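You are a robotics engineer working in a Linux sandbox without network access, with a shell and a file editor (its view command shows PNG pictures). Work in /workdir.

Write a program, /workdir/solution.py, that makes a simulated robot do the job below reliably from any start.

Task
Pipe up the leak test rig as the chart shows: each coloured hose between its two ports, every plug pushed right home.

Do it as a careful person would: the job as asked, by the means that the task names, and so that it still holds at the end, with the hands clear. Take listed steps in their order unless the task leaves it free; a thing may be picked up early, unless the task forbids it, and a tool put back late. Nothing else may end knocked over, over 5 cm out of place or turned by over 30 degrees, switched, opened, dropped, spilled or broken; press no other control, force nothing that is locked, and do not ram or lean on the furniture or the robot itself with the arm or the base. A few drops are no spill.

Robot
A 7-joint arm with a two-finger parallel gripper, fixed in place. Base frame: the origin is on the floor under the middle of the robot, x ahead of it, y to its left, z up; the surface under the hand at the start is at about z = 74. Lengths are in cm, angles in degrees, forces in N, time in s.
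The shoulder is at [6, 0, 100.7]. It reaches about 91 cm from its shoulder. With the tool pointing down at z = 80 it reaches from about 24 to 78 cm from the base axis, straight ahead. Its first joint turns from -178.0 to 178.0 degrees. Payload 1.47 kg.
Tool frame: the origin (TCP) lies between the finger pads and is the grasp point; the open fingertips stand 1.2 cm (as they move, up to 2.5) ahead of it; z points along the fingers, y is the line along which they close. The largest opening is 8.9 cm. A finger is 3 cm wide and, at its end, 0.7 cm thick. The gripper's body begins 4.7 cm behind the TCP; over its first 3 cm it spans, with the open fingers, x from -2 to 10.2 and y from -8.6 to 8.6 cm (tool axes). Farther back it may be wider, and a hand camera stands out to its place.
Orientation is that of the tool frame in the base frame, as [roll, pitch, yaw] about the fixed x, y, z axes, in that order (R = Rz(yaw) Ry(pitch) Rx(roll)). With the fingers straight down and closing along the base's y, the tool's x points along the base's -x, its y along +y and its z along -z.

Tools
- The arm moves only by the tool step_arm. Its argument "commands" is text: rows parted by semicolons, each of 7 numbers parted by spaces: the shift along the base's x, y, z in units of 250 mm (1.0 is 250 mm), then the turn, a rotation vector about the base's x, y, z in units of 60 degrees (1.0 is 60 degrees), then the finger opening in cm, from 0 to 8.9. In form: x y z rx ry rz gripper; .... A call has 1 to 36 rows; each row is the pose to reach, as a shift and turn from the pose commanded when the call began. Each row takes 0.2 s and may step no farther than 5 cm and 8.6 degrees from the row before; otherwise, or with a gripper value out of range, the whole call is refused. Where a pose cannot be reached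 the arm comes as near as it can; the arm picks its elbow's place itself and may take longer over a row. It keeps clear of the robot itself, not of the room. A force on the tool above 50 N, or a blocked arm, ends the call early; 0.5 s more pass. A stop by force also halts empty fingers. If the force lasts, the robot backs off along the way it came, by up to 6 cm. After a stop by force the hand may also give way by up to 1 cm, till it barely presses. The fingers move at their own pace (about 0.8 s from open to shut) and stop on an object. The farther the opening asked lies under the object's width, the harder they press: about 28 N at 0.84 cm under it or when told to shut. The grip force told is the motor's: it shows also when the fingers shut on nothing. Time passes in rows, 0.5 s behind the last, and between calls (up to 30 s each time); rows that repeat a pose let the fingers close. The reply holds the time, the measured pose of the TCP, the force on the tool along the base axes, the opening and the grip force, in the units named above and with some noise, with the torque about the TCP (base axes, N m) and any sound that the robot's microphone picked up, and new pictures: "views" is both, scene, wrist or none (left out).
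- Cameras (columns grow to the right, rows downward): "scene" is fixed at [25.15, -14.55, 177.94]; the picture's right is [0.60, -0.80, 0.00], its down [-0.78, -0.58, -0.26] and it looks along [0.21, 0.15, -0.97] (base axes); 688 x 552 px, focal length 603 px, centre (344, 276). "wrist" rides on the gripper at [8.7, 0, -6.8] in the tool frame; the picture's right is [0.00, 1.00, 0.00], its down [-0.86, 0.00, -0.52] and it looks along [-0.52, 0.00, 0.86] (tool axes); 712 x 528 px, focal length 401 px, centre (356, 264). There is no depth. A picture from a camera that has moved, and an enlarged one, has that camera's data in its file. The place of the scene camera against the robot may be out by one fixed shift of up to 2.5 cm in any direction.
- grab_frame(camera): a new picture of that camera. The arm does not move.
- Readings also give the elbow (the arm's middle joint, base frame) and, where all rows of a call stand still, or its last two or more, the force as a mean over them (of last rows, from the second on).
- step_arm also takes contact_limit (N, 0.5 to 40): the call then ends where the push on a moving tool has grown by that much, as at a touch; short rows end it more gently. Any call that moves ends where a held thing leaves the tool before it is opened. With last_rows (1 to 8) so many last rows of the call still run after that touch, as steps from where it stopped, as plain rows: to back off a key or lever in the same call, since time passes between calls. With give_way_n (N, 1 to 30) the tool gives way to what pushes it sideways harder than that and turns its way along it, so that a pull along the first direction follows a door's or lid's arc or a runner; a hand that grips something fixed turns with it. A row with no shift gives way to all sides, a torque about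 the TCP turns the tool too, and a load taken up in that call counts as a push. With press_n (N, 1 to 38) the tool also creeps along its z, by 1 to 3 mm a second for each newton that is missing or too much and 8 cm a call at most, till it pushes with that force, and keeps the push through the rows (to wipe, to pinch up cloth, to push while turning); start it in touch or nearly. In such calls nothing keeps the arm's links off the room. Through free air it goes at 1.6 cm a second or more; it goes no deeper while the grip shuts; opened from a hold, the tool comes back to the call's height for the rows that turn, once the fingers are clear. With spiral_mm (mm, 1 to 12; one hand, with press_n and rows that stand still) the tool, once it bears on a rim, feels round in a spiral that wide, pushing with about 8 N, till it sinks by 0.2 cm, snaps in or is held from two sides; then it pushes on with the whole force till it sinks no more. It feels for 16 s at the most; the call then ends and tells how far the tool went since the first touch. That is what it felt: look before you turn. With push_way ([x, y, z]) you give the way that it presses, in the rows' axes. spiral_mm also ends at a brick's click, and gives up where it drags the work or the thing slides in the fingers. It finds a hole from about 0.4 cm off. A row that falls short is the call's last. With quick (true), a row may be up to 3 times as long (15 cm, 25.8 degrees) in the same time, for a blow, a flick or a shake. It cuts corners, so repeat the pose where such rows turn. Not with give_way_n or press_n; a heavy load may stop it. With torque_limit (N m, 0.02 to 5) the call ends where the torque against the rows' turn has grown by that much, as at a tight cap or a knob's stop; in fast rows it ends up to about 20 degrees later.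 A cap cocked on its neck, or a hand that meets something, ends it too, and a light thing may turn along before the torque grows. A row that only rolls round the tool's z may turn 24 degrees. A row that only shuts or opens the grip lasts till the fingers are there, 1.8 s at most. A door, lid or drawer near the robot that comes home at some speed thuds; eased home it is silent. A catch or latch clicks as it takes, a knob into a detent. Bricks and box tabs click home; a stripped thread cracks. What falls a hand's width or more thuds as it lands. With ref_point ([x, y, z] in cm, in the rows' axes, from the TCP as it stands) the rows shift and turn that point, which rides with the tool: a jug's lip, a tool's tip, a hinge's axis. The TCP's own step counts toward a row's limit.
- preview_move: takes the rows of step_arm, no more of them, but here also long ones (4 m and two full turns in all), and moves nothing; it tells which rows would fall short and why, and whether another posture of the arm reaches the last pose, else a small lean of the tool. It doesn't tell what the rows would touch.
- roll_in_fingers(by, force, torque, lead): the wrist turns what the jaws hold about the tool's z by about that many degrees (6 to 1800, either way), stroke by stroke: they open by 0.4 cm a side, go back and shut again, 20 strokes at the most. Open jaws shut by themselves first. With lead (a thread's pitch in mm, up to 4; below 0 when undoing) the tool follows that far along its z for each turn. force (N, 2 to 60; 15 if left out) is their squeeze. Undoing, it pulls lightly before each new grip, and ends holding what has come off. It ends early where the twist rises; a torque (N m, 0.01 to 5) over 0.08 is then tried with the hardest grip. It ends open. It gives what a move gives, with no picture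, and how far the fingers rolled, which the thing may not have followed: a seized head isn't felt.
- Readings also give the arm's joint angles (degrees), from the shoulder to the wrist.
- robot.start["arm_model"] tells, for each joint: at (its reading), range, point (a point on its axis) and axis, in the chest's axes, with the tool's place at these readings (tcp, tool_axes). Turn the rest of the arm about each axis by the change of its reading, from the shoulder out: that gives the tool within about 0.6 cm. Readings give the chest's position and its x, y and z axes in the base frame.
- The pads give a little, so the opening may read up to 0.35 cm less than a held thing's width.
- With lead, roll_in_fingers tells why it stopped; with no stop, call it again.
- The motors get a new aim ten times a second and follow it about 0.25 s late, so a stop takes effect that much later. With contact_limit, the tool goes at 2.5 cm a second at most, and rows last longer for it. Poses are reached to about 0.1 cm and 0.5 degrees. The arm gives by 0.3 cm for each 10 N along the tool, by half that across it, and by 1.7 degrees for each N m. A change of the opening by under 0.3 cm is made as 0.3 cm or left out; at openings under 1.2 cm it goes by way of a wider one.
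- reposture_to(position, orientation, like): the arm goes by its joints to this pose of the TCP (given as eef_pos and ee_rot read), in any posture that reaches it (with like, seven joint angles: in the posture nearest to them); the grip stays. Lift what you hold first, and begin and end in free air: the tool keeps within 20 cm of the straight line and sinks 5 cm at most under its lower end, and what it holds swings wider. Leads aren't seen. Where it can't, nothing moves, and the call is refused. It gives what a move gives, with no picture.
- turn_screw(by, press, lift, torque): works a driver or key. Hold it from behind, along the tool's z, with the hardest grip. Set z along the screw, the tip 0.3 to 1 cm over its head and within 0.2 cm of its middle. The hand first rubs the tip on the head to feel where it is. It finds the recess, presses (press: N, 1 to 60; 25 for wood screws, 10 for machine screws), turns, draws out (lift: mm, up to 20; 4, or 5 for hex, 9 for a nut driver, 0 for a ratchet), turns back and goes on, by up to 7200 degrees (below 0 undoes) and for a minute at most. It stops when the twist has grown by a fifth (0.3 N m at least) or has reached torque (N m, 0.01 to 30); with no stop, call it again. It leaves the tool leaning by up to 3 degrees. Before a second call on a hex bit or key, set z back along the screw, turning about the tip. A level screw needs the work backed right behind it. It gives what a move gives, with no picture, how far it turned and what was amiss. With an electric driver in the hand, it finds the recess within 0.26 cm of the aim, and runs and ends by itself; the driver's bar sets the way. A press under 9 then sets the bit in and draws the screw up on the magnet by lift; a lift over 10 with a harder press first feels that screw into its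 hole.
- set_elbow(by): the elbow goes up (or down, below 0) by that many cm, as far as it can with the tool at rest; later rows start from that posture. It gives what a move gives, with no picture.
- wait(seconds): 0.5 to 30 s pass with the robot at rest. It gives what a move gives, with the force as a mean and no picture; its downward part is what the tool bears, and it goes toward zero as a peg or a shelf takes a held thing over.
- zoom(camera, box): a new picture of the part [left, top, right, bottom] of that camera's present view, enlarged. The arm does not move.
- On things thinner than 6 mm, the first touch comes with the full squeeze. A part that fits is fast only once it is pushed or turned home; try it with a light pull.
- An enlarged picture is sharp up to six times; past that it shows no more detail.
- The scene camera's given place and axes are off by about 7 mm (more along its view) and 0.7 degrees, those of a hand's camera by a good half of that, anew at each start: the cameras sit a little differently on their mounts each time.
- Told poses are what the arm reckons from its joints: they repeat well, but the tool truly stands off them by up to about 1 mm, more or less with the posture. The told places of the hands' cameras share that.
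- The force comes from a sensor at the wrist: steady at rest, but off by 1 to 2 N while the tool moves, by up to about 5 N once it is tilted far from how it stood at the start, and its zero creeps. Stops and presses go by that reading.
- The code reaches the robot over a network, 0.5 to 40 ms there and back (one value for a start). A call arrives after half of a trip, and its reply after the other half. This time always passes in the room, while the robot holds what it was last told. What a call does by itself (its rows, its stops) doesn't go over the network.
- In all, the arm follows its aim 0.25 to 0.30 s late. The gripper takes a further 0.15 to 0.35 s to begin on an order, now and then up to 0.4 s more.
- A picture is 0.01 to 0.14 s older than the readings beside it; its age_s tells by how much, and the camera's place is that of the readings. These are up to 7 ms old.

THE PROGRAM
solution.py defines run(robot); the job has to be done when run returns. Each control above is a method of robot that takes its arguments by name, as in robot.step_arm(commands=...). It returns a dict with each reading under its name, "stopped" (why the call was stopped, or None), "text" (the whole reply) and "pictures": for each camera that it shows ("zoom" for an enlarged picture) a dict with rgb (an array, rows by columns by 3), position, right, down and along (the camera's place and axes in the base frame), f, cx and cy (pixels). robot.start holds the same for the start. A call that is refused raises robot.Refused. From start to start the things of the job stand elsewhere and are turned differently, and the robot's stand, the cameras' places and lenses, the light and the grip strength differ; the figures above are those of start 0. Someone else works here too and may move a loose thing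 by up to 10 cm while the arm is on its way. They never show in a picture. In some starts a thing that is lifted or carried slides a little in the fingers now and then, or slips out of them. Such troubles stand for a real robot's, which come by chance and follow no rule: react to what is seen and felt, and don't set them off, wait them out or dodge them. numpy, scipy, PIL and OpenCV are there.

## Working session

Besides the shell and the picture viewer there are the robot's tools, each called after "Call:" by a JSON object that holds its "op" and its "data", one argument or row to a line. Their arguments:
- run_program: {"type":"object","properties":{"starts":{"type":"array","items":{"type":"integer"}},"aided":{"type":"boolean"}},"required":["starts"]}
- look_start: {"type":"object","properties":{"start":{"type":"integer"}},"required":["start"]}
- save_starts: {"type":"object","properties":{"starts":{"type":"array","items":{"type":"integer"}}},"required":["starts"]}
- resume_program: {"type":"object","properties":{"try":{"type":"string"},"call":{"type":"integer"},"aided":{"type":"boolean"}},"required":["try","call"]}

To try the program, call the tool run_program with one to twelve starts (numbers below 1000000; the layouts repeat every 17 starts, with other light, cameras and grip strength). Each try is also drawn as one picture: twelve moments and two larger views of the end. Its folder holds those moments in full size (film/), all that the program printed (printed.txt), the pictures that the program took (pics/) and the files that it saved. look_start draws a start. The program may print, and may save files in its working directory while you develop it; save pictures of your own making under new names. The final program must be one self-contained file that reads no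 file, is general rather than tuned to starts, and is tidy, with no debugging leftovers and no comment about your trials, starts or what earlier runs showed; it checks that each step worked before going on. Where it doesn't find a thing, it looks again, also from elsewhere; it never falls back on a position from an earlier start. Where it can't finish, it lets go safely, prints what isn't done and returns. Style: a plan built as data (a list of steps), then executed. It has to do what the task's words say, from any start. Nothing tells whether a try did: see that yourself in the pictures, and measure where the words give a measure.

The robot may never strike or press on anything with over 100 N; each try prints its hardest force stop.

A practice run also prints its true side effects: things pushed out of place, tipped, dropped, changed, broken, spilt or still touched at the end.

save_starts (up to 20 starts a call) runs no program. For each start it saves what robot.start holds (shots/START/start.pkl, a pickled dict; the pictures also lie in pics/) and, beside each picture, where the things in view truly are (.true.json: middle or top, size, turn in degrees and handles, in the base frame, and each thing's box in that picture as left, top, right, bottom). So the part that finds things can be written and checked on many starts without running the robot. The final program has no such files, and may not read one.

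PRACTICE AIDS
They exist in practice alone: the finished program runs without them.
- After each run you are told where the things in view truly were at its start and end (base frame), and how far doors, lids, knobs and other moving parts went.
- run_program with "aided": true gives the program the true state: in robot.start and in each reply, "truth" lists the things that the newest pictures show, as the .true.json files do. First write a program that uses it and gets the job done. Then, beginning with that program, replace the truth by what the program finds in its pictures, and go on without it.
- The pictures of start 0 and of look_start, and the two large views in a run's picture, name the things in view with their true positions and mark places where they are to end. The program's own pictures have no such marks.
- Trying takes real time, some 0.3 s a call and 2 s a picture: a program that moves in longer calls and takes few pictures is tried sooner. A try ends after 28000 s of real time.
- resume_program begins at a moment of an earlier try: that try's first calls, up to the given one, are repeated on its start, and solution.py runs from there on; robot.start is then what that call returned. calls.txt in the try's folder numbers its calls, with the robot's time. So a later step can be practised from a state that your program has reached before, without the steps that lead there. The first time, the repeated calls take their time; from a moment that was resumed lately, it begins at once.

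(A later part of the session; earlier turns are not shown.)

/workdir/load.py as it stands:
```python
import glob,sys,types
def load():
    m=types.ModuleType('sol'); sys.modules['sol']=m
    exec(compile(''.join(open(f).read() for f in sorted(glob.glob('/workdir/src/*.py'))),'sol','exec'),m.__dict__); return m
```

```bash
cd /workdir; cat my/dev_drop.py; grep -n "stop\|Stop" runs/031_start15/calls.txt | head; grep -n "SET UP\|carry\|TEXT" runs/031_start15/trace.txt | head
```

```text
import sys,pickle,numpy as np
sys.path.insert(0,'/workdir')
from load import load; S=load()
import spy
CASES={8:('blue',(-13,4),0),2:('white',(0,-5),3),5:('green',(10,5),3),1:('red',(-5,-5),3),
       16:('white','stem',1),6:('red','hang',0),11:('red','hang',0),13:('yellow',(0,6),0),
       0:('blue',(12,-4),3),3:('green','stem',1),14:('white',(-4,6),3),15:('yellow','hang',0)}
def which(robot):
    c=np.array(robot.start['pictures']['scene']['position'])
    return min(range(34),key=lambda k:np.linalg.norm(pickle.load(open(f'/workdir/shots/{k}/start.pkl','rb'))['pictures']['scene']['position']-c))
def run(robot):
    k=which(robot); colour,spot,misses=CASES[k%17]; print('case',k,colour,spot,misses)
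    front=[f for c,f,b in S.CHART if c==colour][0]
    def setup(S,sp):
        sv=S.Job.survey
        def survey(job):
            sv(job); rig,arm=job.rig,job.arm
            if spot=='stem':
                cg=S.Job.choose_grasp; n=[0]
                def choose(job,plugs,pics,port,anchor):
                    n[0]+=1
                    if n[0]>1: return cg(job,plugs,pics,port,anchor)
                    g=S.Grasp(plugs[0],90,0,0,1.6,S.STEM_SHIFT); g.cost=0; return g
                S.Job.choose_grasp=choose
            elif spot=='hang':
                job.connect(colour,front,[b for c,f,b in S.CHART if c==colour][0])
                job.fetch(colour,front,front); u=S.PORTS[front][0]
                job.carry(job.level_pose(rig.world((u+3,-30,7)),rig.right-90),job.level_pose(rig.world((u+4,-38,4)),rig.right-90),step=2)
                job.let_go(S.UP); job.hints[colour]=[S.Plug(colour,rig.world((u+4,-34,0)),S.heading(rig.right-90),1.0)]; misses_=1
            else:
                job.fetch(colour,front,None); side=rig.right
                job.carry((np.r_[arm.p[:2],rig.table+38],arm.R),job.level_pose(rig.world((spot[0]-3,spot[1]-1,38)),side),ease=5)
                job.carry(*[job.level_pose(rig.world((spot[0]+du,spot[1]-1,w)),side) for du,w in ((-3,28),(3,20),(0,11))],step=1.5)
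                job.let_go(S.UP); job.hints[colour]=[S.Plug(colour,rig.world((*spot,1)),S.heading(side),1.0)]
            job.misses[colour]=1 if spot=='hang' else misses
            sp.note('== SET UP')
        S.Job.survey=survey
    spy.go(S,robot,calls=520,secs=900,plan=lambda p:[s for s in p if s[0]=='connect' and s[1]==colour],setup=setup)
```

```bash
cd /workdir; cat src/a_base.py
```

```text
"""Pipes up the leak test rig: five hoses, ten push-in plugs."""
import itertools
from collections import Counter

import cv2
import numpy as np
from scipy import ndimage
from scipy.optimize import least_squares
from scipy.spatial import cKDTree
from scipy.spatial.transform import Rotation, Slerp

UP = np.array([0.0, 0.0, 1.0])

# The rig in its own frame: u to the right, v to the back, w above the table; port B is at u = v = 0.
PORTS = {
    "IN": (-10.0, 0.0, 4.7), "A": (-5.0, 0.0, 4.7), "B": (0.0, 0.0, 4.7),
    "C": (5.0, 0.0, 4.7), "D": (10.0, 0.0, 4.7),
    "AIR": (-14.8, -8.8, 4.3), "SHUT": (-8.8, -9.8, 4.3), "OPEN": (-1.8, -9.8, 4.3),
    "FILL": (10.5, -9.8, 4.3), "SENSE": (15.0, -9.8, 4.3),
}
NOMINAL_TABLE = 74.0

# The rig's chart: each hose with its front and its back port.
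CHART = [("blue", "AIR", "IN"), ("red", "OPEN", "A"), ("yellow", "SHUT", "B"),
         ("green", "SENSE", "C"), ("white", "FILL", "D")]
COLOURS = [colour for colour, _, _ in CHART]
HOSE_LENGTH = 36.0
# Hue, its spread and the least saturation.
HUES = {"blue": (218, 14, 0.42), "green": (136, 24, 0.44), "red": (6, 11, 0.46),
        "yellow": (47.5, 6, 0.58), "brass": (40, 12, 0.38)}

# A plug along its axis, from its middle towards its tip.
TIP, FACE, PINCH, SHOULDER = 2.4, 0.9, -0.9, -1.5
BODY_RADIUS, STEM_RADIUS = 0.75, 0.28

# The hand in the tool frame.
LENS = np.array([8.7, 0.0, -6.8])
LENS_AXIS = np.array([-0.5155, 0.0, 0.8569])


class Trouble(Exception):
    """A step did not work out."""


def unit(v):
    v = np.asarray(v, float)
    return v / np.linalg.norm(v)


def heading(degrees):
    return np.array([np.cos(np.radians(degrees)), np.sin(np.radians(degrees)), 0.0])


def azimuth(v):
    return np.degrees(np.arctan2(v[1], v[0]))


def wrap(degrees):
    return (degrees + 180.0) % 360.0 - 180.0


def ramp(x, zero, one):
    return np.clip((x - zero) / (one - zero), 0, 1)


def sample(layer, pixels, outside=0.0):
    return ndimage.map_coordinates(layer, [pixels[..., 1], pixels[..., 0]], order=1, cval=outside)


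def distance(a, b):
    return np.linalg.norm(np.subtract(a, b), axis=-1)


def turn_between(a, b):
    return np.degrees(Rotation.from_matrix(b @ a.T).magnitude())


def hand_frame(side, tilt=0.0):
    """Tool axes with the camera towards azimuth `side`; `tilt` swings the fingers that way."""
    h, a = heading(side), np.radians(tilt)
    z = h * np.sin(a) - UP * np.cos(a)
    x = h * np.cos(a) + UP * np.sin(a)
    return np.column_stack([x, np.cross(z, x), z])


def viewpoint(target, side, tilt, away):
    """The tool pose whose camera looks at `target`."""
    R = hand_frame(side, tilt)
    return target - R @ (LENS + LENS_AXIS * away), R


class Kinematics:
    def __init__(self, start):
        model = start["arm_model"]
        self.zero = np.array(model["at"], float)
        self.limits = np.array(model["range"], float)
        self.chest = np.array(start["chest position"], float)
        self.points = np.array(model["point"], float) + self.chest
        self.axes = np.array([unit(a) for a in model["axis"]])
        self.skews = [np.cross(np.eye(3), a) for a in self.axes]
        self.tcp = np.array(model["tcp"], float) + self.chest
        self.tool = Rotation.from_matrix(np.array(model["tool_axes"], float).T).as_matrix()
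        self.shoulder = self.points[0]

    def forward(self, q):
        """Tool position and axes, and each joint's point and axis."""
        R, t, points, axes = np.eye(3), np.zeros(3), [], []
        for angle, p, a, K in zip(np.radians(q - self.zero), self.points, self.axes, self.skews):
            points.append(R @ p + t)
            axes.append(R @ a)
            E = np.eye(3) + np.sin(angle) * K + (1 - np.cos(angle)) * K @ K
            t, R = t + R @ (p - E @ p), R @ E
        return R @ self.tcp + t, R @ self.tool, np.array(points), np.array(axes)

    def solve(self, p, R, seed):
        """Joint angles near `seed` with the elbow high, or None."""
        q = np.array(seed, float)
        low, high = self.limits[:, 0] + 3, self.limits[:, 1] - 3
        low[3], high[3] = 25.0, 166.0
        for i in range(45):
            x, Rq, points, axes = self.forward(q)
            error = np.r_[p - x, 20 * cv2.Rodrigues(R @ Rq.T)[0].ravel()]
            J = np.vstack([np.cross(axes, x - points).T, 20 * axes.T])
            free = ~(((q <= low) & (J.T @ error < 0)) | ((q >= high) & (J.T @ error > 0)))
            J = J * free
            inverse = J.T @ np.linalg.inv(J @ J.T + 0.5 * np.eye(6))
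            pull = np.zeros(7)
            pull[2] = -0.4 * np.radians(q[2]) * (i < 20)
            step = np.degrees(inverse @ (error - J @ pull) + pull)
            largest = np.abs(step).max()
            q = np.clip(q + step * min(1.0, 25.0 / (largest + 1e-9)), low, high)
            if largest < 0.05:
                break
        return q if np.linalg.norm(error) < 0.15 and abs(q[2]) < 50 else None

    def wrist(self, p, R):
        """About where the wrist is for this tool pose, from the shoulder."""
        return p - 24.7 * R[:, 2] - self.shoulder

    def posture(self, p, R, near=None):
        """An upright posture for this tool pose, or None if it is out of reach."""
        wrist = self.wrist(p, R)
        if not 24 < np.linalg.norm(wrist) < 71 or np.linalg.norm(wrist[:2]) < 19:
            return None
        bearing = azimuth(wrist)
        roll = -wrap(azimuth(R[:, 1]) + 90 - bearing)
        rolls = [roll] if abs(roll) < 140 else [roll, -roll]
        found = [self.solve(p, R, [bearing, 10, 0, 105, 0, 70, np.clip(r, -165, 165)]) for r in rolls]
        found = [q for q in found
                 if q is not None and q[1] > -55 and abs(q[2]) < 30 and abs(q[4]) < 110 and -25 < q[5] < 165]
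        ideal = np.zeros(7) if near is None else np.asarray(near)
        return min(found, key=lambda q: abs(q[2]) + 0.1 * abs(q[6] - ideal[6]), default=None)


def colour_cast(rgb):
    """The channel gains that the picture's grey things show."""
    pixels = rgb[::4, ::4].reshape(-1, 3).astype(np.float32)
    top = pixels.max(axis=1)
    greys = pixels[(top - pixels.min(axis=1) < 0.24 * top) & (top > 45) & (top < 235)]
    if len(greys) < 500:
        return np.ones(3, np.float32)
    return np.median(greys / greys.mean(axis=1, keepdims=True), axis=0)


class Picture:
    """A picture with its camera; `mount` corrects the camera's told place."""

    def __init__(self, data, mount=np.zeros(6), rig=None, cast=None):
        self.rig = rig
        self.cast = colour_cast(data["rgb"]) if cast is None else cast
        self.image = cv2.GaussianBlur(data["rgb"].astype(np.float32) / self.cast, (0, 0), 0.6)
        self.size = np.array(self.image.shape[1::-1])
        self.layers = {}
        self.f = float(data["f"])
        self.centre = np.array([data["cx"], data["cy"]], float) - 0.5
        self.told = np.array(data["position"], float), np.column_stack([data["right"], data["down"], data["along"]])
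        self.set_mount(mount)

    def set_mount(self, mount):
        position, axes = self.told
        self.position = position + axes @ mount[:3]
        self.axes = axes @ cv2.Rodrigues(np.array(mount[3:6], float))[0]

    def project(self, points):
        local = (points - self.position) @ self.axes
        return self.centre + self.f * local[..., :2] / np.maximum(local[..., 2:], 1e-3)

    def rays(self, pixels):
        flat = (np.asarray(pixels, float) - self.centre) / self.f
        return flat @ self.axes[:, :2].T + self.axes[:, 2]

    def on_level(self, pixels, z):
        rays = self.rays(pixels)
        return self.position + rays * (z - self.position[2]) / np.minimum(rays[..., 2:], -1e-3)

    def shows(self, points, margin=0):
        uv = self.project(points)
        return np.all((uv >= margin) & (uv <= self.size - 1 - margin), axis=-1)

    def creaminess(self):
        """On the rig's light plate only its warmer tint tells the white hose from bare metal; elsewhere this is 1."""
        r, _, b = cv2.split(cv2.GaussianBlur(self.image, (0, 0), 0.8))
        pixels = np.dstack(np.meshgrid(*map(np.arange, self.size)))
        on_plate = self.rig is not None and self.rig.is_over_plate(self.on_level(pixels, self.rig.table + 0.5))
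        return np.where(on_plate, ramp((r - b) / (r + 1), 0.005, 0.03), np.float32(1))

    def share(self, colour):
        """How far each pixel has this colour, 0 to 1."""
        if colour not in self.layers:
            hue, saturation, value = cv2.split(cv2.cvtColor(self.image, cv2.COLOR_RGB2HSV))
            if colour == "white":
                dull = value[(saturation < 0.2) & (value > 40)]
                table = np.percentile(dull, 25) if dull.size else 80.0
                ground = np.clip(cv2.morphologyEx(value, cv2.MORPH_OPEN, np.ones((41, 41))), 0.55 * table, table)
                layer = ramp(saturation, 0.24, 0.16) * ramp(value / ground, 1.4, 1.8) * self.creaminess()
            else:
                middle, width, least = HUES[colour]
                layer = ramp(np.abs(wrap(hue - middle)), 1.4 * width, width)
                layer *= ramp(saturation, least - 0.1, least) * ramp(value, 22, 40)
            self.layers[colour] = layer
        return self.layers[colour]

    def hoses(self):
        """How far each pixel has the colour of any hose."""
        if "hoses" not in self.layers:
            self.layers["hoses"] = np.max([self.share(colour) for colour in COLOURS], axis=0)
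        return self.layers["hoses"]

    def strands(self, colour, scale):
        """The thin things of this colour, a little widened; `scale` is in pixels for each cm."""
        def disc(width):
            return cv2.getStructuringElement(cv2.MORPH_ELLIPSE, (int(width * scale) | 1,) * 2)
        mask = (self.share(colour) > 0.5).astype(np.uint8)
        broad = cv2.dilate(cv2.morphologyEx(mask, cv2.MORPH_OPEN, disc(2.0)), disc(1.0))
        thin = cv2.morphologyEx(mask & (1 - broad), cv2.MORPH_OPEN, disc(0.25))
        return cv2.dilate(thin, disc(0.4)).astype(np.float32)

    def contrast(self, colour):
        """A layer that drops where a thing of this colour ends."""
        if ("contrast", colour) not in self.layers:
            r, g, b = cv2.split(self.image)
            if colour == "white":
                layer = (self.image.min(axis=2) - 0.5 * np.abs(r - b)) * (0.6 + 0.4 * self.creaminess())
            else:
                warm = np.minimum(r, 1.3 * g) - b
                layer = {"blue": b - r, "green": g - np.maximum(r, b), "red": r - g}.get(colour, warm)
            self.layers["contrast", colour] = np.sqrt(np.maximum(layer, 0) + 25)
        return self.layers["contrast", colour]


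class Arm:
    """Moves and pictures, with the last reading kept."""

    def __init__(self, robot):
        self.robot = robot
        self.kin = Kinematics(robot.start)
        self.mount = np.zeros(6)
        self.cast = None
        self.jaws = 8.9
        self.heard = ""
        self.take(robot.start)

    def take(self, reply):
        self.reading = reply
        self.p = np.array(reply["eef_pos"], float)
        self.R = Rotation.from_euler("xyz", reply["ee_rot"], degrees=True).as_matrix()
        self.q = np.array(reply["joint angles"], float)
        self.force = np.array(reply["wrist_force"], float)
        self.opening = float(reply["opening"])
        self.heard += str(reply.get("heard") or "")
        return reply

    def send(self, poses, **options):
        """One call with a row for each (position, axes)."""
        rows = []
        for p, R in poses:
            turn = Rotation.from_matrix(R @ self.R.T).as_rotvec(degrees=True)
            rows.append(" ".join(f"{v:.5f}" for v in (*(p - self.p) / 25, *turn / 60, self.jaws)))
        try:
            return self.take(self.robot.step_arm(commands="; ".join(rows), **options))
        except self.robot.Refused as refusal:
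            raise Trouble(f"a move was refused: {refusal}") from None

    def move(self, *targets, step=4.5, turn=8.0, settle=0, **options):
        """Straight lines through the target poses; returns whether the last was reached."""
        poses, (p0, R0) = [], (self.p, self.R)
        for p, R in targets:
            spin = Rotation.from_matrix(R @ R0.T).as_rotvec()
            n = int(np.ceil(max(distance(p, p0) / step, np.degrees(np.linalg.norm(spin)) / turn, 1e-3)))
            poses += [(p0 + (p - p0) * k / n, Rotation.from_rotvec(spin * k / n).as_matrix() @ R0)
                      for k in range(1, n + 1)]
            p0, R0 = p, R
        poses += poses[-1:] * settle
        for first in range(0, len(poses), 36):
            chunk = poses[first:first + 36]
            self.send(chunk, **options)
            if self.reading["stopped"] or distance(self.p, chunk[-1][0]) > 0.45:
                return False
        return turn_between(self.R, R0) < 3

    def swing(self, q, pose=None, splits=2):
        """By the joints to this posture, whose tool pose may be given exactly."""
        p, R = pose or self.kin.forward(q)[:2]
        angles = Rotation.from_matrix(R).as_euler("xyz", degrees=True)
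        try:
            self.take(self.robot.reposture_to(position=p.tolist(), orientation=angles.tolist(), like=q.tolist()))
        except self.robot.Refused:
            if not splits:
                raise Trouble("the arm cannot get there") from None
            self.swing((self.q + q) / 2, None, splits - 1)
            self.swing(q, pose, splits - 1)

    def glide(self, point, *targets, step=3.5, ease=0):
        """Takes a point of the tool along straight lines, turning the way round that the joints allow.

        The pace rises and falls over `ease` rows, so that a hanging hose does not swing."""
        q0, p0, R0 = self.q, self.p, self.R
        places, turns = [p0 + R0 @ point], [R0]
        for p, R in targets:
            q = self.kin.posture(p, R, q0)
            if q is None:
                raise Trouble("out of reach")
            slack = [Rotation.from_matrix(S @ self.kin.forward(k)[1].T).as_rotvec() for S, k in ((R0, q0), (R, q))]
            for t in np.linspace(0, 1, 21)[1:]:
                tool, axes, joints, _ = self.kin.forward(q0 + t * (q - q0))
                S = Rotation.from_rotvec((1 - t) * slack[0] + t * slack[1]).as_matrix() @ axes
                place = (1 - t) * (p0 + R0 @ point) + t * (p + R @ point)
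                wrist = joints[5] - self.kin.shoulder
                shifted = wrist + place - S @ point - tool
                overreach = max(np.linalg.norm(shifted) - max(np.linalg.norm(wrist) + 0.1, 63), 0)
                places.append(place - overreach * unit(shifted))
                turns.append(S)
            q0, p0, R0 = q, p, R
        rows = np.maximum(np.linalg.norm(np.diff(places, axis=0), axis=1) / step,
                          np.array(list(map(turn_between, turns, turns[1:]))) / 7.0)
        knots = np.r_[0, np.cumsum(rows + 1e-6)]
        pace = np.convolve(np.ones(int(np.ceil(knots[-1]))), np.ones(ease + 1))
        times = np.minimum(np.cumsum(pace) / pace.sum(), 1) * knots[-1]
        axes = Slerp(knots, Rotation.from_matrix(turns))(times).as_matrix()
        path = np.column_stack([np.interp(times, knots, column) for column in np.transpose(places)])
        if not self.move(*zip(path - axes @ point, axes), step=4.9, turn=8.4) and not self.reading["stopped"]:
            self.swing(q0, (p0, R0))

    def set_jaws(self, opening):
        self.jaws = opening
        self.send([(self.p, self.R)])

    def picture(self, rig=None):
        picture = Picture(self.robot.grab_frame(camera="wrist")["pictures"]["wrist"], self.mount, rig)
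        self.cast = picture.cast
        return picture

    def close_up(self, box):
        return Picture(self.robot.zoom(camera="wrist", box=box)["pictures"]["zoom"], self.mount, cast=self.cast)
```

```bash
cd /workdir; cat src/b_rig.py src/c_plug.py
```

```text
def brass_rings(picture):
    """Pixel centres of brass patches with a bore in the middle."""
    r, g, b = cv2.split(picture.image)
    brass = (r - b > np.clip(0.24 * r, 18, 40)) & (g - b > 0.11 * r) & (r > 0.93 * g) & (r - g < 0.4 * r)
    outlines, nesting = cv2.findContours(brass.astype(np.uint8), cv2.RETR_CCOMP, cv2.CHAIN_APPROX_NONE)
    centres = []
    for outline, (_, _, child, parent) in zip(outlines, [] if nesting is None else nesting[0]):
        area = cv2.contourArea(outline)
        if parent >= 0 or child < 0 or area < 30 or area < 0.88 * cv2.contourArea(cv2.convexHull(outline)):
            continue
        m = cv2.moments(outline)
        centre = np.array([m["m10"], m["m01"]]) / m["m00"]
        level = picture.on_level(outline[:, 0].astype(float), NOMINAL_TABLE + 4.5)
        if 1.1 < cv2.contourArea(level[:, :2].astype(np.float32)) < 3.6 and picture.shows(level, 2).all():
            centres.append(centre)
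    return np.array(centres).reshape(-1, 2)


class Rig:
    """The rig's frame: origin on the table under port B, `right` the azimuth of its u axis."""

    def __init__(self, origin, right):
        self.origin, self.right = np.array(origin, float), float(right)
        self.table = self.origin[2]
        self.axes = np.column_stack([heading(right), heading(right + 90), UP])

    def world(self, local):
        return self.origin + np.asarray(local, float) @ self.axes.T

    def local(self, world):
        return (world - self.origin) @ self.axes

    def port(self, name):
        return self.world(PORTS[name])

    def is_over_plate(self, points):
        local = self.local(points)
        return (np.abs(local[..., 0]) < 19) & (-16 < local[..., 1]) & (local[..., 1] < 8)


def match_rig(picture):
    """The rig whose port pattern best explains the brass rings in the picture, or None."""
    seen = picture.on_level(brass_rings(picture), NOMINAL_TABLE + 4.5)[:, :2] @ [1, 1j]
    model = np.array([u + 1j * v for u, v, _ in PORTS.values()])
    best, best_score = None, 0.0
    for a, b in itertools.combinations(seen, 2):
        for i, j in itertools.permutations(range(len(model)), 2):
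            span = model[j] - model[i]
            if abs(span) < 8 or abs(abs(b - a) / abs(span) - 1) > 0.06:
                continue
            spin = (b - a) / span
            gaps = np.abs((a + (model - model[i]) * spin)[:, None] - seen).min(axis=1)
            hits = gaps < 0.6
            score = hits.sum() - gaps[hits].mean()
            if hits.sum() >= 6 and hits[:5].any() and hits[5:].sum() >= 2 and score > best_score:
                origin = a - model[i] * spin
                best, best_score = Rig([origin.real, origin.imag, NOMINAL_TABLE], np.angle(spin, deg=True)), score
    return best


def calibrate(rig, pictures):
    """Fits the rig's place and the camera's mounting to the ports in several pictures."""
    model = np.array(list(PORTS.values()))
    sightings = []
    for picture in pictures:
        picture.set_mount(np.zeros(6))
        rings = brass_rings(picture)
        gaps = distance(picture.on_level(rings, rig.table + 4.5)[:, None, :2], rig.world(model)[:, :2])
        near = gaps.min(axis=1) < 2.0
        if near.sum() >= 3:
            sightings.append((picture, model[gaps.argmin(axis=1)[near]], rings[near]))
    if len(sightings) < 3:
        raise Trouble("too few ports seen")

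    def misfit(x):
        trial, errors = Rig(x[6:9], x[9]), []
        for picture, ports, rings in sightings:
            picture.set_mount(x[:6])
            points = trial.world(ports)
            depth = (points - picture.position) @ picture.axes[:, 2:]
            errors.append(((picture.project(points) - rings) * depth / picture.f).ravel() / 0.06)
        return np.concatenate(errors + [x[:3] / 0.4, x[3:6] / 0.008])

    fit = least_squares(misfit, np.r_[np.zeros(6), rig.origin, rig.right], loss="soft_l1", x_scale="jac")
    if np.median(np.abs(fit.fun)) > 2:
        raise Trouble("the ports do not fit the rig's pattern")
    for picture in pictures:
        picture.set_mount(fit.x[:6])
    return Rig(fit.x[6:9], fit.x[9]), fit.x[:6]


class Plug:
    def __init__(self, colour, middle, axis, score=0.0):
        self.colour, self.middle, self.axis, self.score = colour, np.array(middle, float), unit(axis), score

    def at(self, along):
        return self.middle + along * self.axis


def probes(alongs, acrosses, body, brass):
    """Points beside a plug's axis, with the weight of its own colour and of brass there."""
    n = len(alongs) * len(acrosses)
    return [(s, t, body / n, brass / n) for s in alongs for t in acrosses]


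LIKENESS = np.array(
    probes([-1.3, -0.8, -0.3, 0.2, 0.6], [-0.52, 0, 0.52], 0.56, 0) + probes([-2.0, -2.8, -3.4], [0], 0.16, 0)
    + probes([-1.1, -0.3, 0.5], [-1.05, 1.05], -0.3, 0) + probes([-2.5, -3.1], [-0.75, 0.75], -0.16, 0)
    + probes([1.5, 1.8, 2.1], [0], 0, 0.28) + probes([1.55, 2.0], [-0.62, 0.62], -0.2, -0.1)
    + probes([2.9, 3.3], [0], -0.06, -0.14))


def likeness(picture, colour, middles, axes):
    """How much the picture looks like a plug at each of these poses, up to 1."""
    across = np.cross(axes, middles - picture.position)
    across /= np.linalg.norm(across, axis=-1, keepdims=True) + 1e-9
    points = middles[..., None, :] + LIKENESS[:, :1] * axes[..., None, :] + LIKENESS[:, 1:2] * across[..., None, :]
    pixels = picture.project(points)
    return (sample(picture.share(colour), pixels) @ LIKENESS[:, 2]
            + sample(picture.share("brass"), pixels) @ LIKENESS[:, 3])


def thick_spots(picture, colour, rig):
    """Pixels amid patches of this colour that are about as wide as a plug; on the table, brass must be near."""
    mask = cv2.morphologyEx((picture.share(colour) > 0.5).astype(np.uint8), cv2.MORPH_CLOSE, np.ones((3, 3)))
    radius = cv2.GaussianBlur(cv2.distanceTransform(mask, cv2.DIST_L2, 5), (0, 0), 1.2)
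    rows, columns = np.nonzero((radius > 2) & (radius >= cv2.dilate(radius, np.ones((5, 5))) - 0.3))
    pixels = np.column_stack([columns, rows]).astype(float)
    places = picture.on_level(pixels, rig.table + 1.5)
    scale = picture.f / ((places - picture.position) @ picture.axes[:, 2])
    size = radius[rows, columns] / scale
    not_brass = (picture.share("brass") < 0.5).astype(np.uint8)
    to_brass = cv2.distanceTransform(not_brass, cv2.DIST_L2, 3)[rows, columns] / scale
    overhangs = np.abs(rig.local(places)[:, 1] - TABLE_FRONT + 6) < 7
    good = (size > 0.4) & (size < 1.5) & ((to_brass < 3.5) | overhangs)
    spots = []
    for i in sorted(np.flatnonzero(good), key=lambda i: abs(size[i] - 0.75) + (to_brass[i] > 3.5)):
        if len(spots) < 40 and all(distance(pixels[i], other) > 0.6 * scale[i] for other in spots):
            spots.append(pixels[i])
    return spots


def outline(picture, middle, axis):
    """Points on a plug's outline as the camera sees it, their outward normals, and which are brass."""
    sight = unit(middle - picture.position)
    across = unit(np.cross(axis, sight))
    ahead = unit(axis - (axis @ sight) * sight)
    depth = np.cross(axis, across)
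    rows = []
    for side in (-across, across):
        rows += [(s * axis + BODY_RADIUS * side, side, False) for s in np.linspace(SHOULDER + 0.2, FACE - 0.3, 6)]
        rows += [(-1.7 * axis + 0.62 * side, unit(side - 0.65 * ahead), False),
                 (-2.2 * axis + 0.455 * side, side, False)]
        corners = [FACE * axis + 0.5 * side + k * 0.41 * depth for k in (-1, 1)]
        rows += [(max(corners, key=lambda p: unit(middle + p - picture.position) @ ahead), ahead, False)] * 2
        rows += [(s * axis + STEM_RADIUS * side, side, True) for s in (1.35, 1.6)]
    for normal in (ahead, unit(ahead + 0.7 * across), unit(ahead - 0.7 * across)):
        rows.append(((TIP - STEM_RADIUS) * axis + STEM_RADIUS * normal, normal, True))
    points, normals, brass = map(np.array, zip(*rows))
    return middle + points, normals, brass


def find_edges(picture, plug, reach):
    """Near each outline point, the pixel where the plug's colour ends; and its normal and weight."""
    points, normals, brass = outline(picture, plug.middle, plug.axis)
    offsets = np.linspace(-reach, reach, 25)
    pixels = picture.project(points[:, None] + offsets[:, None] * normals[:, None])
    profile = np.where(brass[:, None], sample(picture.contrast("brass"), pixels, 5.0),
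                       sample(picture.contrast(plug.colour), pixels, 5.0))
    drop = -ndimage.gaussian_filter1d(profile, 1.2, axis=1, order=1, mode="nearest")
    drop = np.maximum(drop * np.exp(-0.5 * (offsets / reach) ** 2), 0)
    peak = np.where(drop > 0.6 * drop.max(axis=1, keepdims=True), drop, 0) + 1e-9
    shift = peak @ offsets / peak.sum(axis=1)
    edges = picture.project(points + shift[:, None] * normals)
    way = pixels[:, -1] - pixels[:, 0]
    way /= np.linalg.norm(way, axis=1, keepdims=True) + 1e-9
    fall = profile[:, :8].max(axis=1) - profile[:, -8:].min(axis=1)
    return edges, way, ramp(fall, 0.4, 2.0) * picture.shows(points, 4)


def fit_plug(guess, pictures, stiffness, reaches=(0.4, 0.25, 0.16)):
    """Fits a plug's outline to the pictures; `stiffness` holds its middle and axis to the guess."""
    def moved(x):
        return Plug(guess.colour, guess.middle + x[:3], guess.axis + x[3:])

    def misfit(x, found):
        trial, errors = moved(x), [x * stiffness, [10 * guess.axis @ x[3:]]]
        for picture, (edges, way, weight) in zip(pictures, found):
            points = outline(picture, trial.middle, trial.axis)[0]
            scale = picture.f / distance(trial.middle, picture.position)
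            gap = np.sum((picture.project(points) - edges) * way, axis=1) / (0.5 + 0.012 * scale)
            errors.append(weight * np.sign(gap) * np.sqrt(2 * np.log1p(gap ** 2 / 2)))
        return np.concatenate(errors)

    x = np.zeros(6)
    for reach in reaches:
        found = [find_edges(picture, moved(x), reach) for picture in pictures]
        x = least_squares(misfit, x, args=(found,), max_nfev=8, x_scale=0.1).x
    plug = moved(x)
    plug.score = float(np.mean([likeness(p, plug.colour, plug.middle, plug.axis) for p in pictures]))
    return plug


def follow_plug(plug, picture):
    """The plug as a nearer picture shows it; it may have been pushed a little along the ground."""
    stiffness = np.array([3, 3, 60, 3, 3, 100.0])
    stayed = fit_plug(plug, [picture], stiffness, (0.3, 0.16))
    if stayed.score > 0.8:
        return stayed
    steps, turns = np.arange(-2.7, 2.8, 0.3), np.arange(-40, 41, 8.0)
    shifts = np.array(list(itertools.product(steps, steps, [0.0])))[:, None]
    turned = Rotation.from_rotvec(np.outer(turns, UP), degrees=True).apply(plug.axis)
    middles, axes = np.broadcast_arrays(plug.middle + shifts, turned)
    scores = likeness(picture, plug.colour, middles, axes)
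    scores = scores - 0.04 * np.linalg.norm(shifts, axis=-1) - 0.001 * np.abs(turns)
    best = np.unravel_index(scores.argmax(), scores.shape)
    pushed = fit_plug(Plug(plug.colour, middles[best], axes[best]), [picture], stiffness, (0.3, 0.16))
    return pushed if pushed.score > max(stayed.score + 0.15, 0.74) else stayed


def flank(start, end, count, weight=1.0):
    """Edge points on both sides of a plug, between two (along, radius) places."""
    (s, r), (ds, dr) = start, np.subtract(end, start)
    return [(s + t * ds, k * (r + t * dr), 0, ds, k * dr, 0, weight)
            for t in (np.arange(count) + 0.5) / count for k in (-1, 1)]


def rim(along, radius, angles, weight=1.0):
    """Edge points round the near side of a plug."""
    return [(along, k * radius * np.sin(a), radius * np.cos(a), 0, k * np.cos(a), -np.sin(a), weight)
            for a in np.radians(angles) for k in (-1, 1)]


# A plug's edges: a point (along, across, towards the camera), the edge's direction there, and a weight.
EDGES = np.array(
    flank((2.2, 0.29), (2.34, 0.16), 1, 1.5) + flank((2.15, 0.3), (1.85, 0.3), 2) + flank((1.6, 0.3), (1.2, 0.3), 2)
    + flank((0.75, 0.71), (-1.4, 0.71), 6, 0.6) + flank((-1.53, 0.69), (-1.87, 0.46), 3)
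    + flank((-1.95, 0.44), (-2.41, 0.42), 3) + rim(2.35, 0.14, (15, 45), 1.5) + rim(1.71, 0.275, (12, 36))
    + rim(0.91, 0.66, (6, 18, 32, 46, 60)) + rim(-2.46, 0.42, (15, 40, 65)))


def edge_support(picture, middles, axes, blur, edges=EDGES):
    """How well the picture's edges, blurred by so many pixels, agree with a plug at each of these poses, up to 1."""
    image = cv2.GaussianBlur(np.sqrt(picture.image), (0, 0), blur) * np.float32((blur + 0.7) / 8)
    across = np.cross(axes, middles - picture.position)
    across /= np.linalg.norm(across, axis=1, keepdims=True)
    frames = np.stack([axes, across, np.cross(axes, across)], axis=1)
    points = middles[:, None] + edges[:, :3] @ frames
    pixels = picture.project(points)
    way = picture.project(points + 0.05 * edges[:, 3:6] @ frames) - pixels
    way /= np.linalg.norm(way, axis=-1, keepdims=True) + 1e-9
    dx, dy = (cv2.remap(cv2.Sobel(image, cv2.CV_32F, k, 1 - k), pixels.astype(np.float32), None, cv2.INTER_LINEAR)
              for k in (1, 0))
    step = np.linalg.norm(dx * way[..., 1:] - dy * way[..., :1], axis=-1)
    step = np.maximum(step - 0.5 * np.linalg.norm(dx * way[..., :1] + dy * way[..., 1:], axis=-1), 0)
    return np.average(step / (step + 0.5), axis=1, weights=edges[:, 6])


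def fit_held(picture, held, p, R):
    """How a plug sits between the pads of a hand at (p, R): it may have slid, pivoted and yawed there."""
    ahead, beside = unit(held.axis * [1, 0, 1]), np.array([0.0, 1.0, 0.0])
    frame = np.array([ahead, np.cross(beside, ahead), beside])

    def poses(trials):
        pitch, yaw = trials[:, 3], trials[:, 4]
        axes = np.column_stack([np.cos(pitch) * np.cos(yaw), np.sin(pitch) * np.cos(yaw), np.sin(yaw)]) @ frame
        return held.at(PINCH) * [1, 0, 1] + trials[:, :3] @ frame - PINCH * axes, axes

    random, scale = np.random.default_rng(0), picture.f / 13.4
    trials = random.normal((0.1, 0.1, 0, 0.1, 0), (0.45, 0.4, 0.07, 0.2, 0.12), (8000, 5))
    blurs = (0.07, 0.055, 0.04, 0.03, 0.02, 0.02, 0.015, 0.015, 0.015)
    for blur, keep in zip(blurs, (400, 200, 120, 80, 60, 40, 30, 20, 20)):
        middles, axes = poses(trials)
        support = edge_support(picture, p + middles @ R.T, axes @ R.T, blur * scale)
        ranks = np.argsort(0.012 * np.log1p((trials / (0.3, 0.18, 0.08, 0.12, 0.12)) ** 2 / 2).sum(axis=1) - support)
        best, (i, j, k, m) = trials[ranks[:keep]], random.integers(keep, size=(4, 2500))
        bred = best[np.minimum(i, m)] + random.uniform(0.1, 0.6, (2500, 1)) * (best[j] - best[k])
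        trials = np.vstack([best, random.normal(bred, blur * np.array([0.3, 0.5, 0.15, 0.15, 0.1]))])
    mean = best[:8].mean(axis=0, keepdims=True)
    middles, axes = poses(mean - np.clip(mean, -0.08, 0.08) * [0, 0, 1, 0, 0])
    return Plug(held.colour, middles[0], axes[0], support[ranks[0]])


def standing_lift(pictures, colour, mouth):
    """How far above its seat a plug stands in a port, and how much it looks like one of this colour (1 or more)."""
    lifts, shapes, colours = np.arange(-0.4, 1.7, 0.1), [], []
    middles, above_stem = mouth + np.outer(FACE + lifts, UP), EDGES[EDGES[:, 0] < 1]
    for picture in pictures:
        if picture.shows(mouth + np.outer((0, 5), UP), 8).all():
            points, normals, brass = outline(picture, mouth + FACE * UP, -UP)
            points, normals = points[~brass] + lifts[:, None, None] * UP, normals[~brass]
            inner, outer = (sample(picture.share(colour), picture.project(points + k * normals)) for k in (-0.18, 0.18))
            colours.append(np.average(inner - outer, axis=1, weights=0.3 + np.abs(normals[:, 2])))
            shapes.append(edge_support(picture, middles, np.broadcast_to(-UP, middles.shape), 0.5, above_stem))
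    if not shapes:
        return 0.0, np.inf
    shape = np.mean(shapes, axis=0)
    return lifts[shape.argmax()], (np.mean(colours, axis=0) + 2 * shape).max()


AXES = np.array([np.cos(np.radians(dip)) * heading(side) - np.sin(np.radians(dip)) * UP
                 for dip, gap in ((0, 12), (22, 15), (-22, 20), (45, 20), (68, 36), (88, 360))
                 for side in range(0, 360, gap)])


def find_plugs(pictures, colour, room, least=0.62):
    """Loose plugs of this colour, likeliest first; one picture finds only those that lie flat on the table."""
    table, stereo = room.rig.table, len(pictures) > 1
    heights = np.array([0.75, 1.3, 2.0, 2.8, 3.6, 4.4, 5.2, 6.1, 7.0, 8.0, 9.2, 0.0, -1.0, -2.2, -3.5, -5.0])
    heights, axes = (heights, AXES) if stereo else (heights[:1], AXES[AXES[:, 2] == 0])

    def credited(plug):
        """A plug that hangs over the table's edge hardly shows its brass."""
        plug.score += 0.15 * (plug.middle[2] < table and plug.axis[2] < -0.6)
        return plug

    guesses = []
    for picture in pictures:
        for pixel in thick_spots(picture, colour, room.rig):
            spots = np.array([picture.on_level(pixel, table + h) for h in heights])
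            votes = sum(sample(other.share(colour), other.project(spots)) > 0.5 for other in pictures)
            spots = spots[(votes >= 1 + stereo) & room.may_hold_plug(spots)]
            if not len(spots):
                continue
            middles = spots[:, None, None] + np.array([-0.1, 0.35, 0.8])[:, None, None] * axes
            scores = np.mean([likeness(other, colour, middles, np.broadcast_to(axes, middles.shape))
                              for other in pictures], axis=0)
            scores -= 0.04 * np.abs(axes[:, 2]) + 0.01 * np.abs(spots[:, None, None, 2] - table - 0.75)
            best = np.unravel_index(scores.argmax(), scores.shape)
            guesses.append(credited(Plug(colour, middles[best], axes[best[2]], scores[best])))
    stiffness = np.array([1, 1, 1, 2, 2, 2] if stereo else [1, 1, 50, 2, 2, 100], float)
    fits = []
    for guess in sorted(guesses, key=lambda g: -g.score):
        is_new = all(distance(guess.at(-0.3), fit.at(-0.3)) > 1.3 for fit in fits)
        if is_new and guess.score > least - 0.15 and len(fits) < 6:
            fits.append(credited(fit_plug(guess, pictures, stiffness)))

    def merit(plug):
        gap = min(end[2] - room.floor_under(end) for end in (plug.at(TIP), plug.at(SHOULDER)))
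        return plug.score - 0.06 * np.clip(gap - 1.2, 0, 4)

    def overlap(a, b):
        return any(np.linalg.norm(np.cross(b.at(-0.3) - p.position, unit(a.at(-0.3) - p.position))) < 1.0
                   for p in pictures)

    plugs = []
    for plug in sorted(fits, key=merit, reverse=True):
        if plug.score > least and room.may_hold_plug(plug.middle) and not any(overlap(plug, other) for other in plugs):
            plugs.append(plug)
    return [room.settled(plug) for plug in plugs[:2] if plug.score > plugs[0].score - 0.2]
```

```bash
cd /workdir; cat src/d_room.py
```

```text
# The rig's parts (u from, u to, v from, v to, top), the red button among them.
RIG_BLOCKS = np.array([
    (-18.5, 18.5, -15.5, 4.5, 0.5), (-12.4, 12.4, -2.8, 4.0, 4.7), (-16.8, -13.0, -10.6, -3.6, 4.3),
    (-16.7, -13.3, -7.1, -3.7, 6.2), (-10.3, -0.3, -11.3, -8.3, 4.3), (-0.3, 8.5, -10.8, -8.8, 3.8),
    (8.5, 17.0, -11.7, -7.8, 4.3)])
ARCHES = (-22.0, 22.0, -15.0, 5.0, 21.0)
TABLE_FRONT = -31.3
PEDESTAL_RADIUS = 22.0

# Balls (x, y, z, radius) that cover the hand and the wrist.
HAND = np.array([(x * sx, y * sy, z, r) for x, y, z, r in [
    (0.8, 3.2, -2.5, 1.0), (0.5, 5.3, -4.8, 1.2), (0.5, 5.3, -7.0, 1.2), (1.3, 3.8, -5.5, 1.1), (1.3, 0, -5.5, 1.1),
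    (1.9, 3.4, -10.0, 1.3), (2.3, 2.3, -14.5, 1.5)] for sx in (-1, 1) for sy in (-1, 1)]
    + [(-4.9, y, z, 0.6) for y in (-1.2, 1.2) for z in (-8.5, -11.3)]
    + [(9.3, 0, -8.0, 2.0), (6.0, 0, -9.5, 1.5), (0, 0, -17.6, 4.3), (0, 0, -21.0, 5.0), (0, 0, -25.5, 6.5)])
PAD_CORNER, PAD_ROUNDING = np.array([1.2, 0.0, 2.1]), 0.35
STEM_SHIFT, NECK_SHIFT = 2.9, -1.5
STEEP_ANGLES, SHALLOW_ANGLES = (75, 90, 60, 105, 120), (30, 36, 42)


def finger_balls(opening):
    return np.array([(x * sx, (opening / 2 + r) * sy, z, r) for x, z, r in [
        (PAD_CORNER[0], PAD_CORNER[2], PAD_ROUNDING), (1.1, 1.4, 0.42), (1.0, 0.6, 0.55), (1.0, -1.0, 0.6)]
        for sx in (-1, 0, 1) for sy in (-1, 1)])


class Room:
    """What the hand must keep clear of: table, rig, the chart behind it and the plugs already in."""

    def __init__(self, rig, filled=(), chart_foot=3.5):
        self.rig, self.filled, self.chart_foot = rig, set(filled), chart_foot

    def gaps(self, points, arches=False, chart=True):
        u, v, w = np.moveaxis(self.rig.local(points), -1, 0)
        posts = [(a - 0.75, a + 0.75, b - 0.75, b + 0.75, c + 3.5) for a, b, c in map(PORTS.get, self.filled)]
        blocks = np.array([*RIG_BLOCKS, *posts, *([ARCHES] if arches and posts else [])]).T
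        out = np.array([np.maximum(blocks[0] - u[..., None], u[..., None] - blocks[1]),
                        np.maximum(blocks[2] - v[..., None], v[..., None] - blocks[3]), w[..., None] - blocks[4]])
        to_blocks = np.linalg.norm(np.maximum(out, 0), axis=0) + np.minimum(out.max(axis=0), 0)
        to_chart = np.max([np.abs(u) - 36, (self.chart_foot + 0.42 * w - v) * 0.92, w - 27.5], axis=0)
        to_pedestal = np.linalg.norm(points[..., :2], axis=-1) - PEDESTAL_RADIUS
        to_table = np.maximum(w, np.minimum(TABLE_FRONT - v, to_pedestal))
        return np.min([to_table, to_blocks.min(axis=-1), to_chart if chart else to_table], axis=0)

    def clearance(self, p, R, balls=HAND, arches=False):
        return (self.gaps(p + balls[:, :3] @ R.T, arches) - balls[:, 3]).min()

    def is_free(self, p, R, margin=2.0):
        return self.clearance(p, R, np.vstack([HAND, finger_balls(4.0)]), arches=True) > margin

    def may_hold_plug(self, points):
        """Whether a loose plug could be at these points."""
        local = self.rig.local(points)
        u, v, _ = np.moveaxis(local, -1, 0)
        possible = (np.abs(u) < 62) & (-40 < v) & (v < 18)
        possible &= (self.gaps(points, chart=False) > 0.2) | (v < TABLE_FRONT)
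        for port in self.filled:
            possible &= np.linalg.norm((local - PORTS[port] - 1.5 * UP) * [1, 1, 0.5], axis=-1) > 1.3
        return possible

    def is_open_table(self, point, margin):
        """Whether there is bare table at this point and for `margin` beside it."""
        u, v, _ = self.rig.local(point)
        inside = abs(u) < 48 - margin and TABLE_FRONT + margin < v < 0
        return inside and self.floor_under(point, margin) == self.rig.table

    def is_amid_rig(self, point, margin=0.0):
        """Whether this point is over the rig, behind its front ports."""
        u, v, _ = self.rig.local(point)
        return abs(u) < 18 + margin and v > -10 - margin

    def is_at_plug(self, point):
        return any(distance(point, self.rig.port(port) + FACE * UP) < 2 for port in self.filled)

    def crowding(self, port, turn):
        """How near the camera of a hand that leans this way at `port` comes to the hoses that are in."""
        tracks = [np.linspace(PORTS[ports[0]], PORTS[ports[-1]], 9)[:, :2] for ports in
                  ([name for name in pair if name in self.filled] for _, *pair in CHART) if ports]
        stalk = PORTS[port][:2] + np.outer((3, 5.5, 8, 10.5, 13), heading(turn)[:2])
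        gaps = cKDTree(np.vstack(tracks + [(99, 99)])).query(stalk)[0]
        return np.maximum(1 - gaps / 4, 0).sum()

    def floor_under(self, point, reach=1.0):
        """The height of the highest surface at or beside this point."""
        u, v, _ = self.rig.local(point)
        tops = [top for u0, u1, v0, v1, top in RIG_BLOCKS
                if u0 - reach < u < u1 + reach and v0 - reach < v < v1 + reach]
        return self.rig.table + max(tops, default=0.0)

    def settled(self, plug):
        """The plug on the surface if it lies about flat there, else a little lower, for the pads to reach round it."""
        slope = abs(plug.axis[2])
        gap = plug.middle[2] - self.floor_under(plug.middle, 0.0) - BODY_RADIUS - 1.2 * slope
        drop = gap if slope < 0.15 and abs(gap) < 0.42 else 0.1
        return Plug(plug.colour, plug.middle - drop * UP, plug.axis, plug.score)


class Grasp:
    """A hold on a plug with the fingers at `angle` to its axis, rolled about it and turned off it by `skew`."""

    def __init__(self, plug, angle, roll=0, skew=0, opening=3.0, shift=0.0):
        self.plug, self.angle, self.roll, self.skew, self.opening, self.shift = plug, angle, roll, skew, opening, shift
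        self.cost = 0.0
        level = np.cross(plug.axis, UP)
        top = unit(np.cross(level, plug.axis)) if np.linalg.norm(level) > 0.02 else heading(0)
        self.top = top = top * np.cos(np.radians(roll)) + np.cross(plug.axis, top) * np.sin(np.radians(roll))
        axis = plug.axis * np.cos(np.radians(skew)) + np.cross(top, plug.axis) * np.sin(np.radians(skew))
        sine, cosine = np.sin(np.radians(angle)), np.cos(np.radians(angle))
        x, y, z = axis * sine + top * cosine, np.cross(axis, top), axis * cosine - top * sine
        self.R = np.column_stack([x, y, z])
        if angle < 50:
            along, corner = FACE - 0.65 - 2 * PAD_CORNER[0] * sine, PAD_CORNER * [-1, 1, 1]
        else:
            along, corner = -0.3, PAD_CORNER * [0, 1, 1] + [0, 0, PAD_CORNER[0] * abs(cosine) / sine]
        self.p = plug.at(-0.8) + (along + shift + 0.8) * axis - 0.25 * top - self.R @ corner
        self.way = unit(0.5 * top + UP - (UP @ y) * y)

    def renewed(self, plug):
        """The same hold, from the same side, on the plug as it is seen now."""
        top = Grasp(plug, self.angle).top
        roll = np.degrees(np.arctan2(self.top @ np.cross(plug.axis, top), self.top @ top))
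        return Grasp(plug, self.angle, roll, self.skew, self.opening, self.shift)

    def swept(self):
        """Points beside the plug that the fingers pass as they shut."""
        sides = np.linspace(min(1.1, self.opening / 2), self.opening / 2 + 0.8, 5)
        along, across = np.meshgrid(np.linspace(-1.2, 1.2, 7) + self.shift, np.r_[sides, -sides])
        return self.plug.at(-0.8) + np.outer(along, np.cross(self.top, self.R[:, 1])) + np.outer(across, self.R[:, 1])

    def overlap(self, others):
        """How deep the fingers would run into these plugs."""
        balls = finger_balls(self.opening)
        centres = self.p + balls[:, :3] @ self.R.T + np.array([0, 0.8, 2])[:, None, None] * self.way
        depths = [0.0]
        for other in others:
            along = np.clip((centres - other.middle) @ other.axis, SHOULDER + 0.3, FACE - 0.3)
            depths.append((BODY_RADIUS + 0.15 + balls[:, 3] - distance(centres, other.at(along[..., None]))).max())
        return max(depths)

    def brushing(self, hose):
        """How much the hand would push the plug's own hose aside on its way in."""
        balls = np.vstack([HAND, [(0, y, z, 1.2) for y in (-2, 2) for z in (-1, 1)]])
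        centres = self.p + balls[:, :3] @ self.R.T + np.array([0, 2.5, 6, 10])[:, None, None] * self.way
        bend = np.clip(0.4 + balls[:, 3] - hose.query(centres, distance_upper_bound=7)[0], 0, 2)
        nearness = np.exp(-distance(centres, self.plug.middle) / 14)
        return np.log1p((bend * nearness).sum(axis=1).max())

    def is_clear(self, room, dig=0.15, margin=0.6):
        return all(room.clearance(p, self.R) > margin and room.clearance(p, self.R, finger_balls(self.opening)) > -dig
                   for p in self.p + np.outer((0, 2, 6), self.way))

    def sidestep(self, room):
        """Where a finger would stand on the rig's plate: this hold once it has pushed the plug off it, or None."""
        plug, across = self.plug, unit(self.R[:, 1] * [1, 1, 0])
        if self.is_clear(room, 0.7, 0.3):
            for step in (1.0, -1.0, 1.6, -1.6, 2.2, -2.2):
                pushed = self.renewed(Plug(plug.colour, plug.middle + step * across, plug.axis))
                if pushed.is_clear(room):
                    return pushed
        return None

    def is_like(self, other):
        return bool(distance(other.p, self.p) < 2 and turn_between(other.R, self.R) < 20)

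    def is_in_reach(self, kin):
        q = kin.posture(self.p, self.R)
        return q is not None and abs(q[6]) < 170 and kin.posture(self.p + 10 * self.way, self.R) is not None


def clutter(grasp, pictures):
    """How much of the fingers' way is taken by hoses and other plugs."""
    points = grasp.swept()
    seen = [sample(p.hoses(), p.project(points)) for p in pictures if p.shows(points).all()]
    return float(np.min(seen, axis=0).mean()) if seen else 0.0


def raised_hose(plug, pictures, room):
    """Points where both pictures show this plug's hose off the ground, as a search tree."""
    steps = np.arange(-20, 20, 0.7)
    grid = np.stack(np.meshgrid(steps, steps, np.arange(1.6, 24, 0.7)), axis=-1).reshape(-1, 3)
    grid += plug.at(-6) * [1, 1, 0] + room.rig.table * UP
    for picture in pictures:
        scale = picture.f / distance(plug.middle, picture.position)
        grid = grid[sample(picture.strands(plug.colour, scale), picture.project(grid)) > 0.5]
    grid = grid[distance(grid, plug.middle) > 3.2]
    return cKDTree(np.vstack([grid[room.gaps(grid, chart=False) > 1.0], [plug.middle - 99 * UP]]))


def best_grasp(plugs, others, pictures, room, kin, angles, avoid):
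    """The least awkward grasp that is clear and within reach, or None; `plugs` gives each plug's handicap."""
    options, shallow = [], angles[0] < 50
    skews = (0, -6, 6, -12, 12) if shallow else (0, -12, 12, -22, 22)
    bites = [(3.0, 0.0), (2.3, 0.0)] + ([] if shallow else [(3.0, 1.0), (2.3, 1.0), (1.6, STEM_SHIFT)])
    for plug, handicap in plugs.items():
        steep, hose = abs(plug.axis[2]), raised_hose(plug, pictures, room)
        near = [other for other in others if 0.5 < distance(other.middle, plug.middle) < 9]
        rolls = range(-180, 180, 15) if steep > 0.6 else (0, -10, 10, -20, 20, -32, 32, -45, 45)
        for roll, skew, (opening, shift) in itertools.product(rolls, skews, bites):
            if abs(skew) > 12 and opening < 3:
                continue
            base = (12 * clutter(Grasp(plug, angles[0], roll, skew, opening, shift), pictures)
                    + (skew / (6 if shallow else 13)) ** 2 + abs(roll) / 30 * (1 - steep)
                    + (3.0 - opening) + shift + 4 * (1 - plug.score) + handicap)
            for rank, angle in enumerate((90,) if shift == STEM_SHIFT else angles):
                grasp = Grasp(plug, angle, roll, skew, opening, shift)
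                overlap = grasp.overlap(near)
                if overlap > (0.35 if shallow else 1.05):
                    continue
                grasp.cost = base + 0.6 * rank + 14 * overlap + 3 * grasp.brushing(hose)
                grasp.cost += 3 * sum(map(grasp.is_like, avoid))
                options.append(grasp)
    best, reach_tests = None, 0
    for grasp in sorted(options, key=lambda g: g.cost):
        if best is not None and grasp.cost > best.cost or reach_tests > 200:
            break
        if not grasp.is_clear(room, 0.7, 0.3):
            continue
        grasp.cost += 0 if grasp.is_clear(room) else 1.5 if grasp.sidestep(room) else np.inf if shallow else 8
        if grasp.cost < (np.inf if best is None else best.cost):
            reach_tests += 1
            best = grasp if grasp.is_in_reach(kin) else best
    return best


def hose_stretches(pictures, colour, around, room):
    """Short straight stretches of a hose that the pictures agree on, each given as if it were a plug."""
    layers, quorum = [], max(3, len(pictures) - 1)
    for picture in pictures:
        scale = picture.f / distance(around, picture.position)
        layers.append(cv2.GaussianBlur(picture.strands(colour, scale) * picture.share(colour), (0, 0), 0.12 * scale))

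    def seen(points):
        return np.array([sample(layer, picture.project(points)) for layer, picture in zip(layers, pictures)])

    steps = np.arange(-18, 18, 0.25)
    grid = np.stack(np.meshgrid(steps, steps, np.arange(0.3, 14, 0.25)), axis=-1).reshape(-1, 3)
    grid += [*around[:2], room.rig.table]
    grid = grid[(seen(grid) > 0.6).sum(axis=0) >= quorum]
    grid = grid[room.gaps(grid) > 0.1]
    grid = grid[np.argsort(-seen(grid).sum(axis=0))]
    stretches = []
    while len(grid) and len(stretches) < 30:
        support = seen(grid[0] + np.linspace(-1.4, 1.4, 9)[:, None, None] * AXES).mean(axis=1)
        best = support.mean(axis=0).argmax()
        if (support[:, best] > 0.6).sum() >= quorum:
            stretches.append(Plug(colour, grid[0], AXES[best], support[:, best].mean()))
        grid = grid[distance(grid, grid[0]) > 1.6]
    return stretches


def hose_grasp(stretches, near, pictures, room, kin, avoid):
    """The least awkward grasp on one of these stretches of hose that is clear and within reach, or None."""
    options = []
    for stretch, way, roll, opening in itertools.product(stretches, (1, -1), (0, -20, 20, -40, 40), (3.2, 2.0)):
        height = max(stretch.middle[2] - 0.5, room.floor_under(stretch.middle, 0.0) + 0.62)
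        bite = Plug(stretch.colour, np.r_[stretch.middle[:2], height], way * stretch.axis)
        base = (16 * (1 - stretch.score) + 12 * clutter(Grasp(bite, 90, roll, 0, opening), pictures)
                + 0.15 * distance(stretch.middle, near) + abs(roll) / 30 + (3.2 - opening))
        for angle in STEEP_ANGLES:
            grasp = Grasp(bite, angle, roll, 0, opening)
            grasp.cost = base + 4 * (1 + grasp.R[2, 2]) + 3 * sum(map(grasp.is_like, avoid))
            options.append(grasp)
    clear = (grasp for grasp in sorted(options, key=lambda g: g.cost) if grasp.is_clear(room))
    return next((grasp for grasp in itertools.islice(clear, 200) if grasp.is_in_reach(kin)), None)


def handedness(plug, plugs):
    """Of a hose that lies as a U: 1 if this plug has the other on its right, -1 if on its left, else 0."""
    sides = [np.cross(plug.axis + other.axis, UP) @ (other.middle - plug.middle)
             for other in plugs if other is not plug and plug.axis @ other.axis > -0.5]
    return int(np.sign(sum(sides)))


def cover(pictures, upper, lower, points):
    """The area, in square cm, over which one hose is seen to lie across another; `points` are 0.2 cm apart."""
    area = 0.0
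    for picture in pictures if len(points) else ():
        scale = picture.f / (picture.position[2] - points[0, 2])
        above, below = (picture.strands(colour, scale) * picture.share(colour) for colour in (upper, lower))
        spots = points[sample(above, picture.project(points)) > 0.5]
        bridged = np.zeros(len(spots), bool)
        for turn, gap in itertools.product(range(0, 180, 12), (0.7, 1.2)):
            line = spots[:, None] + np.outer((-gap - 0.8, -gap - 0.4, -gap, gap, gap + 0.4, gap + 0.8), heading(turn))
            bridged |= (sample(below, picture.project(line)) > 0.4).all(axis=1)
        area += 0.04 * bridged.sum()
    return area


def working_order(pictures, plugs, rig):
    """The chart's rows in an order that takes upper hoses first and leaves one side of each back port free."""
    u, v = (grid.ravel() for grid in np.meshgrid(np.arange(-56, 50, 0.2), np.arange(-32, 4, 0.2)))
    points = rig.world(np.column_stack([u, v, np.full(len(u), 0.8)])[(np.abs(u) > 13) | (v < -12)])
    near = [cKDTree([p.at(-7) for p in plugs[colour]] + [999 * UP]).query(points)[0] < 13 for colour in COLOURS]
    areas = np.array([[cover(pictures, a, b, points[near[i] & near[j]]) if i != j else 0.0
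                       for j, b in enumerate(COLOURS)] for i, a in enumerate(COLOURS)])
    lies_over = ramp(areas - areas.T, 0.15, 0.5)
    orders = [order for order in itertools.permutations(range(len(CHART)))
              if all(np.ptp(order[:k + 1]) == k for k in range(len(order)))]
    costs = [sum(lies_over[j, i] + 0.06 * (i > j) for i, j in itertools.combinations(order, 2)) for order in orders]
    return [CHART[i] for i in orders[np.argmin(costs)]]
```

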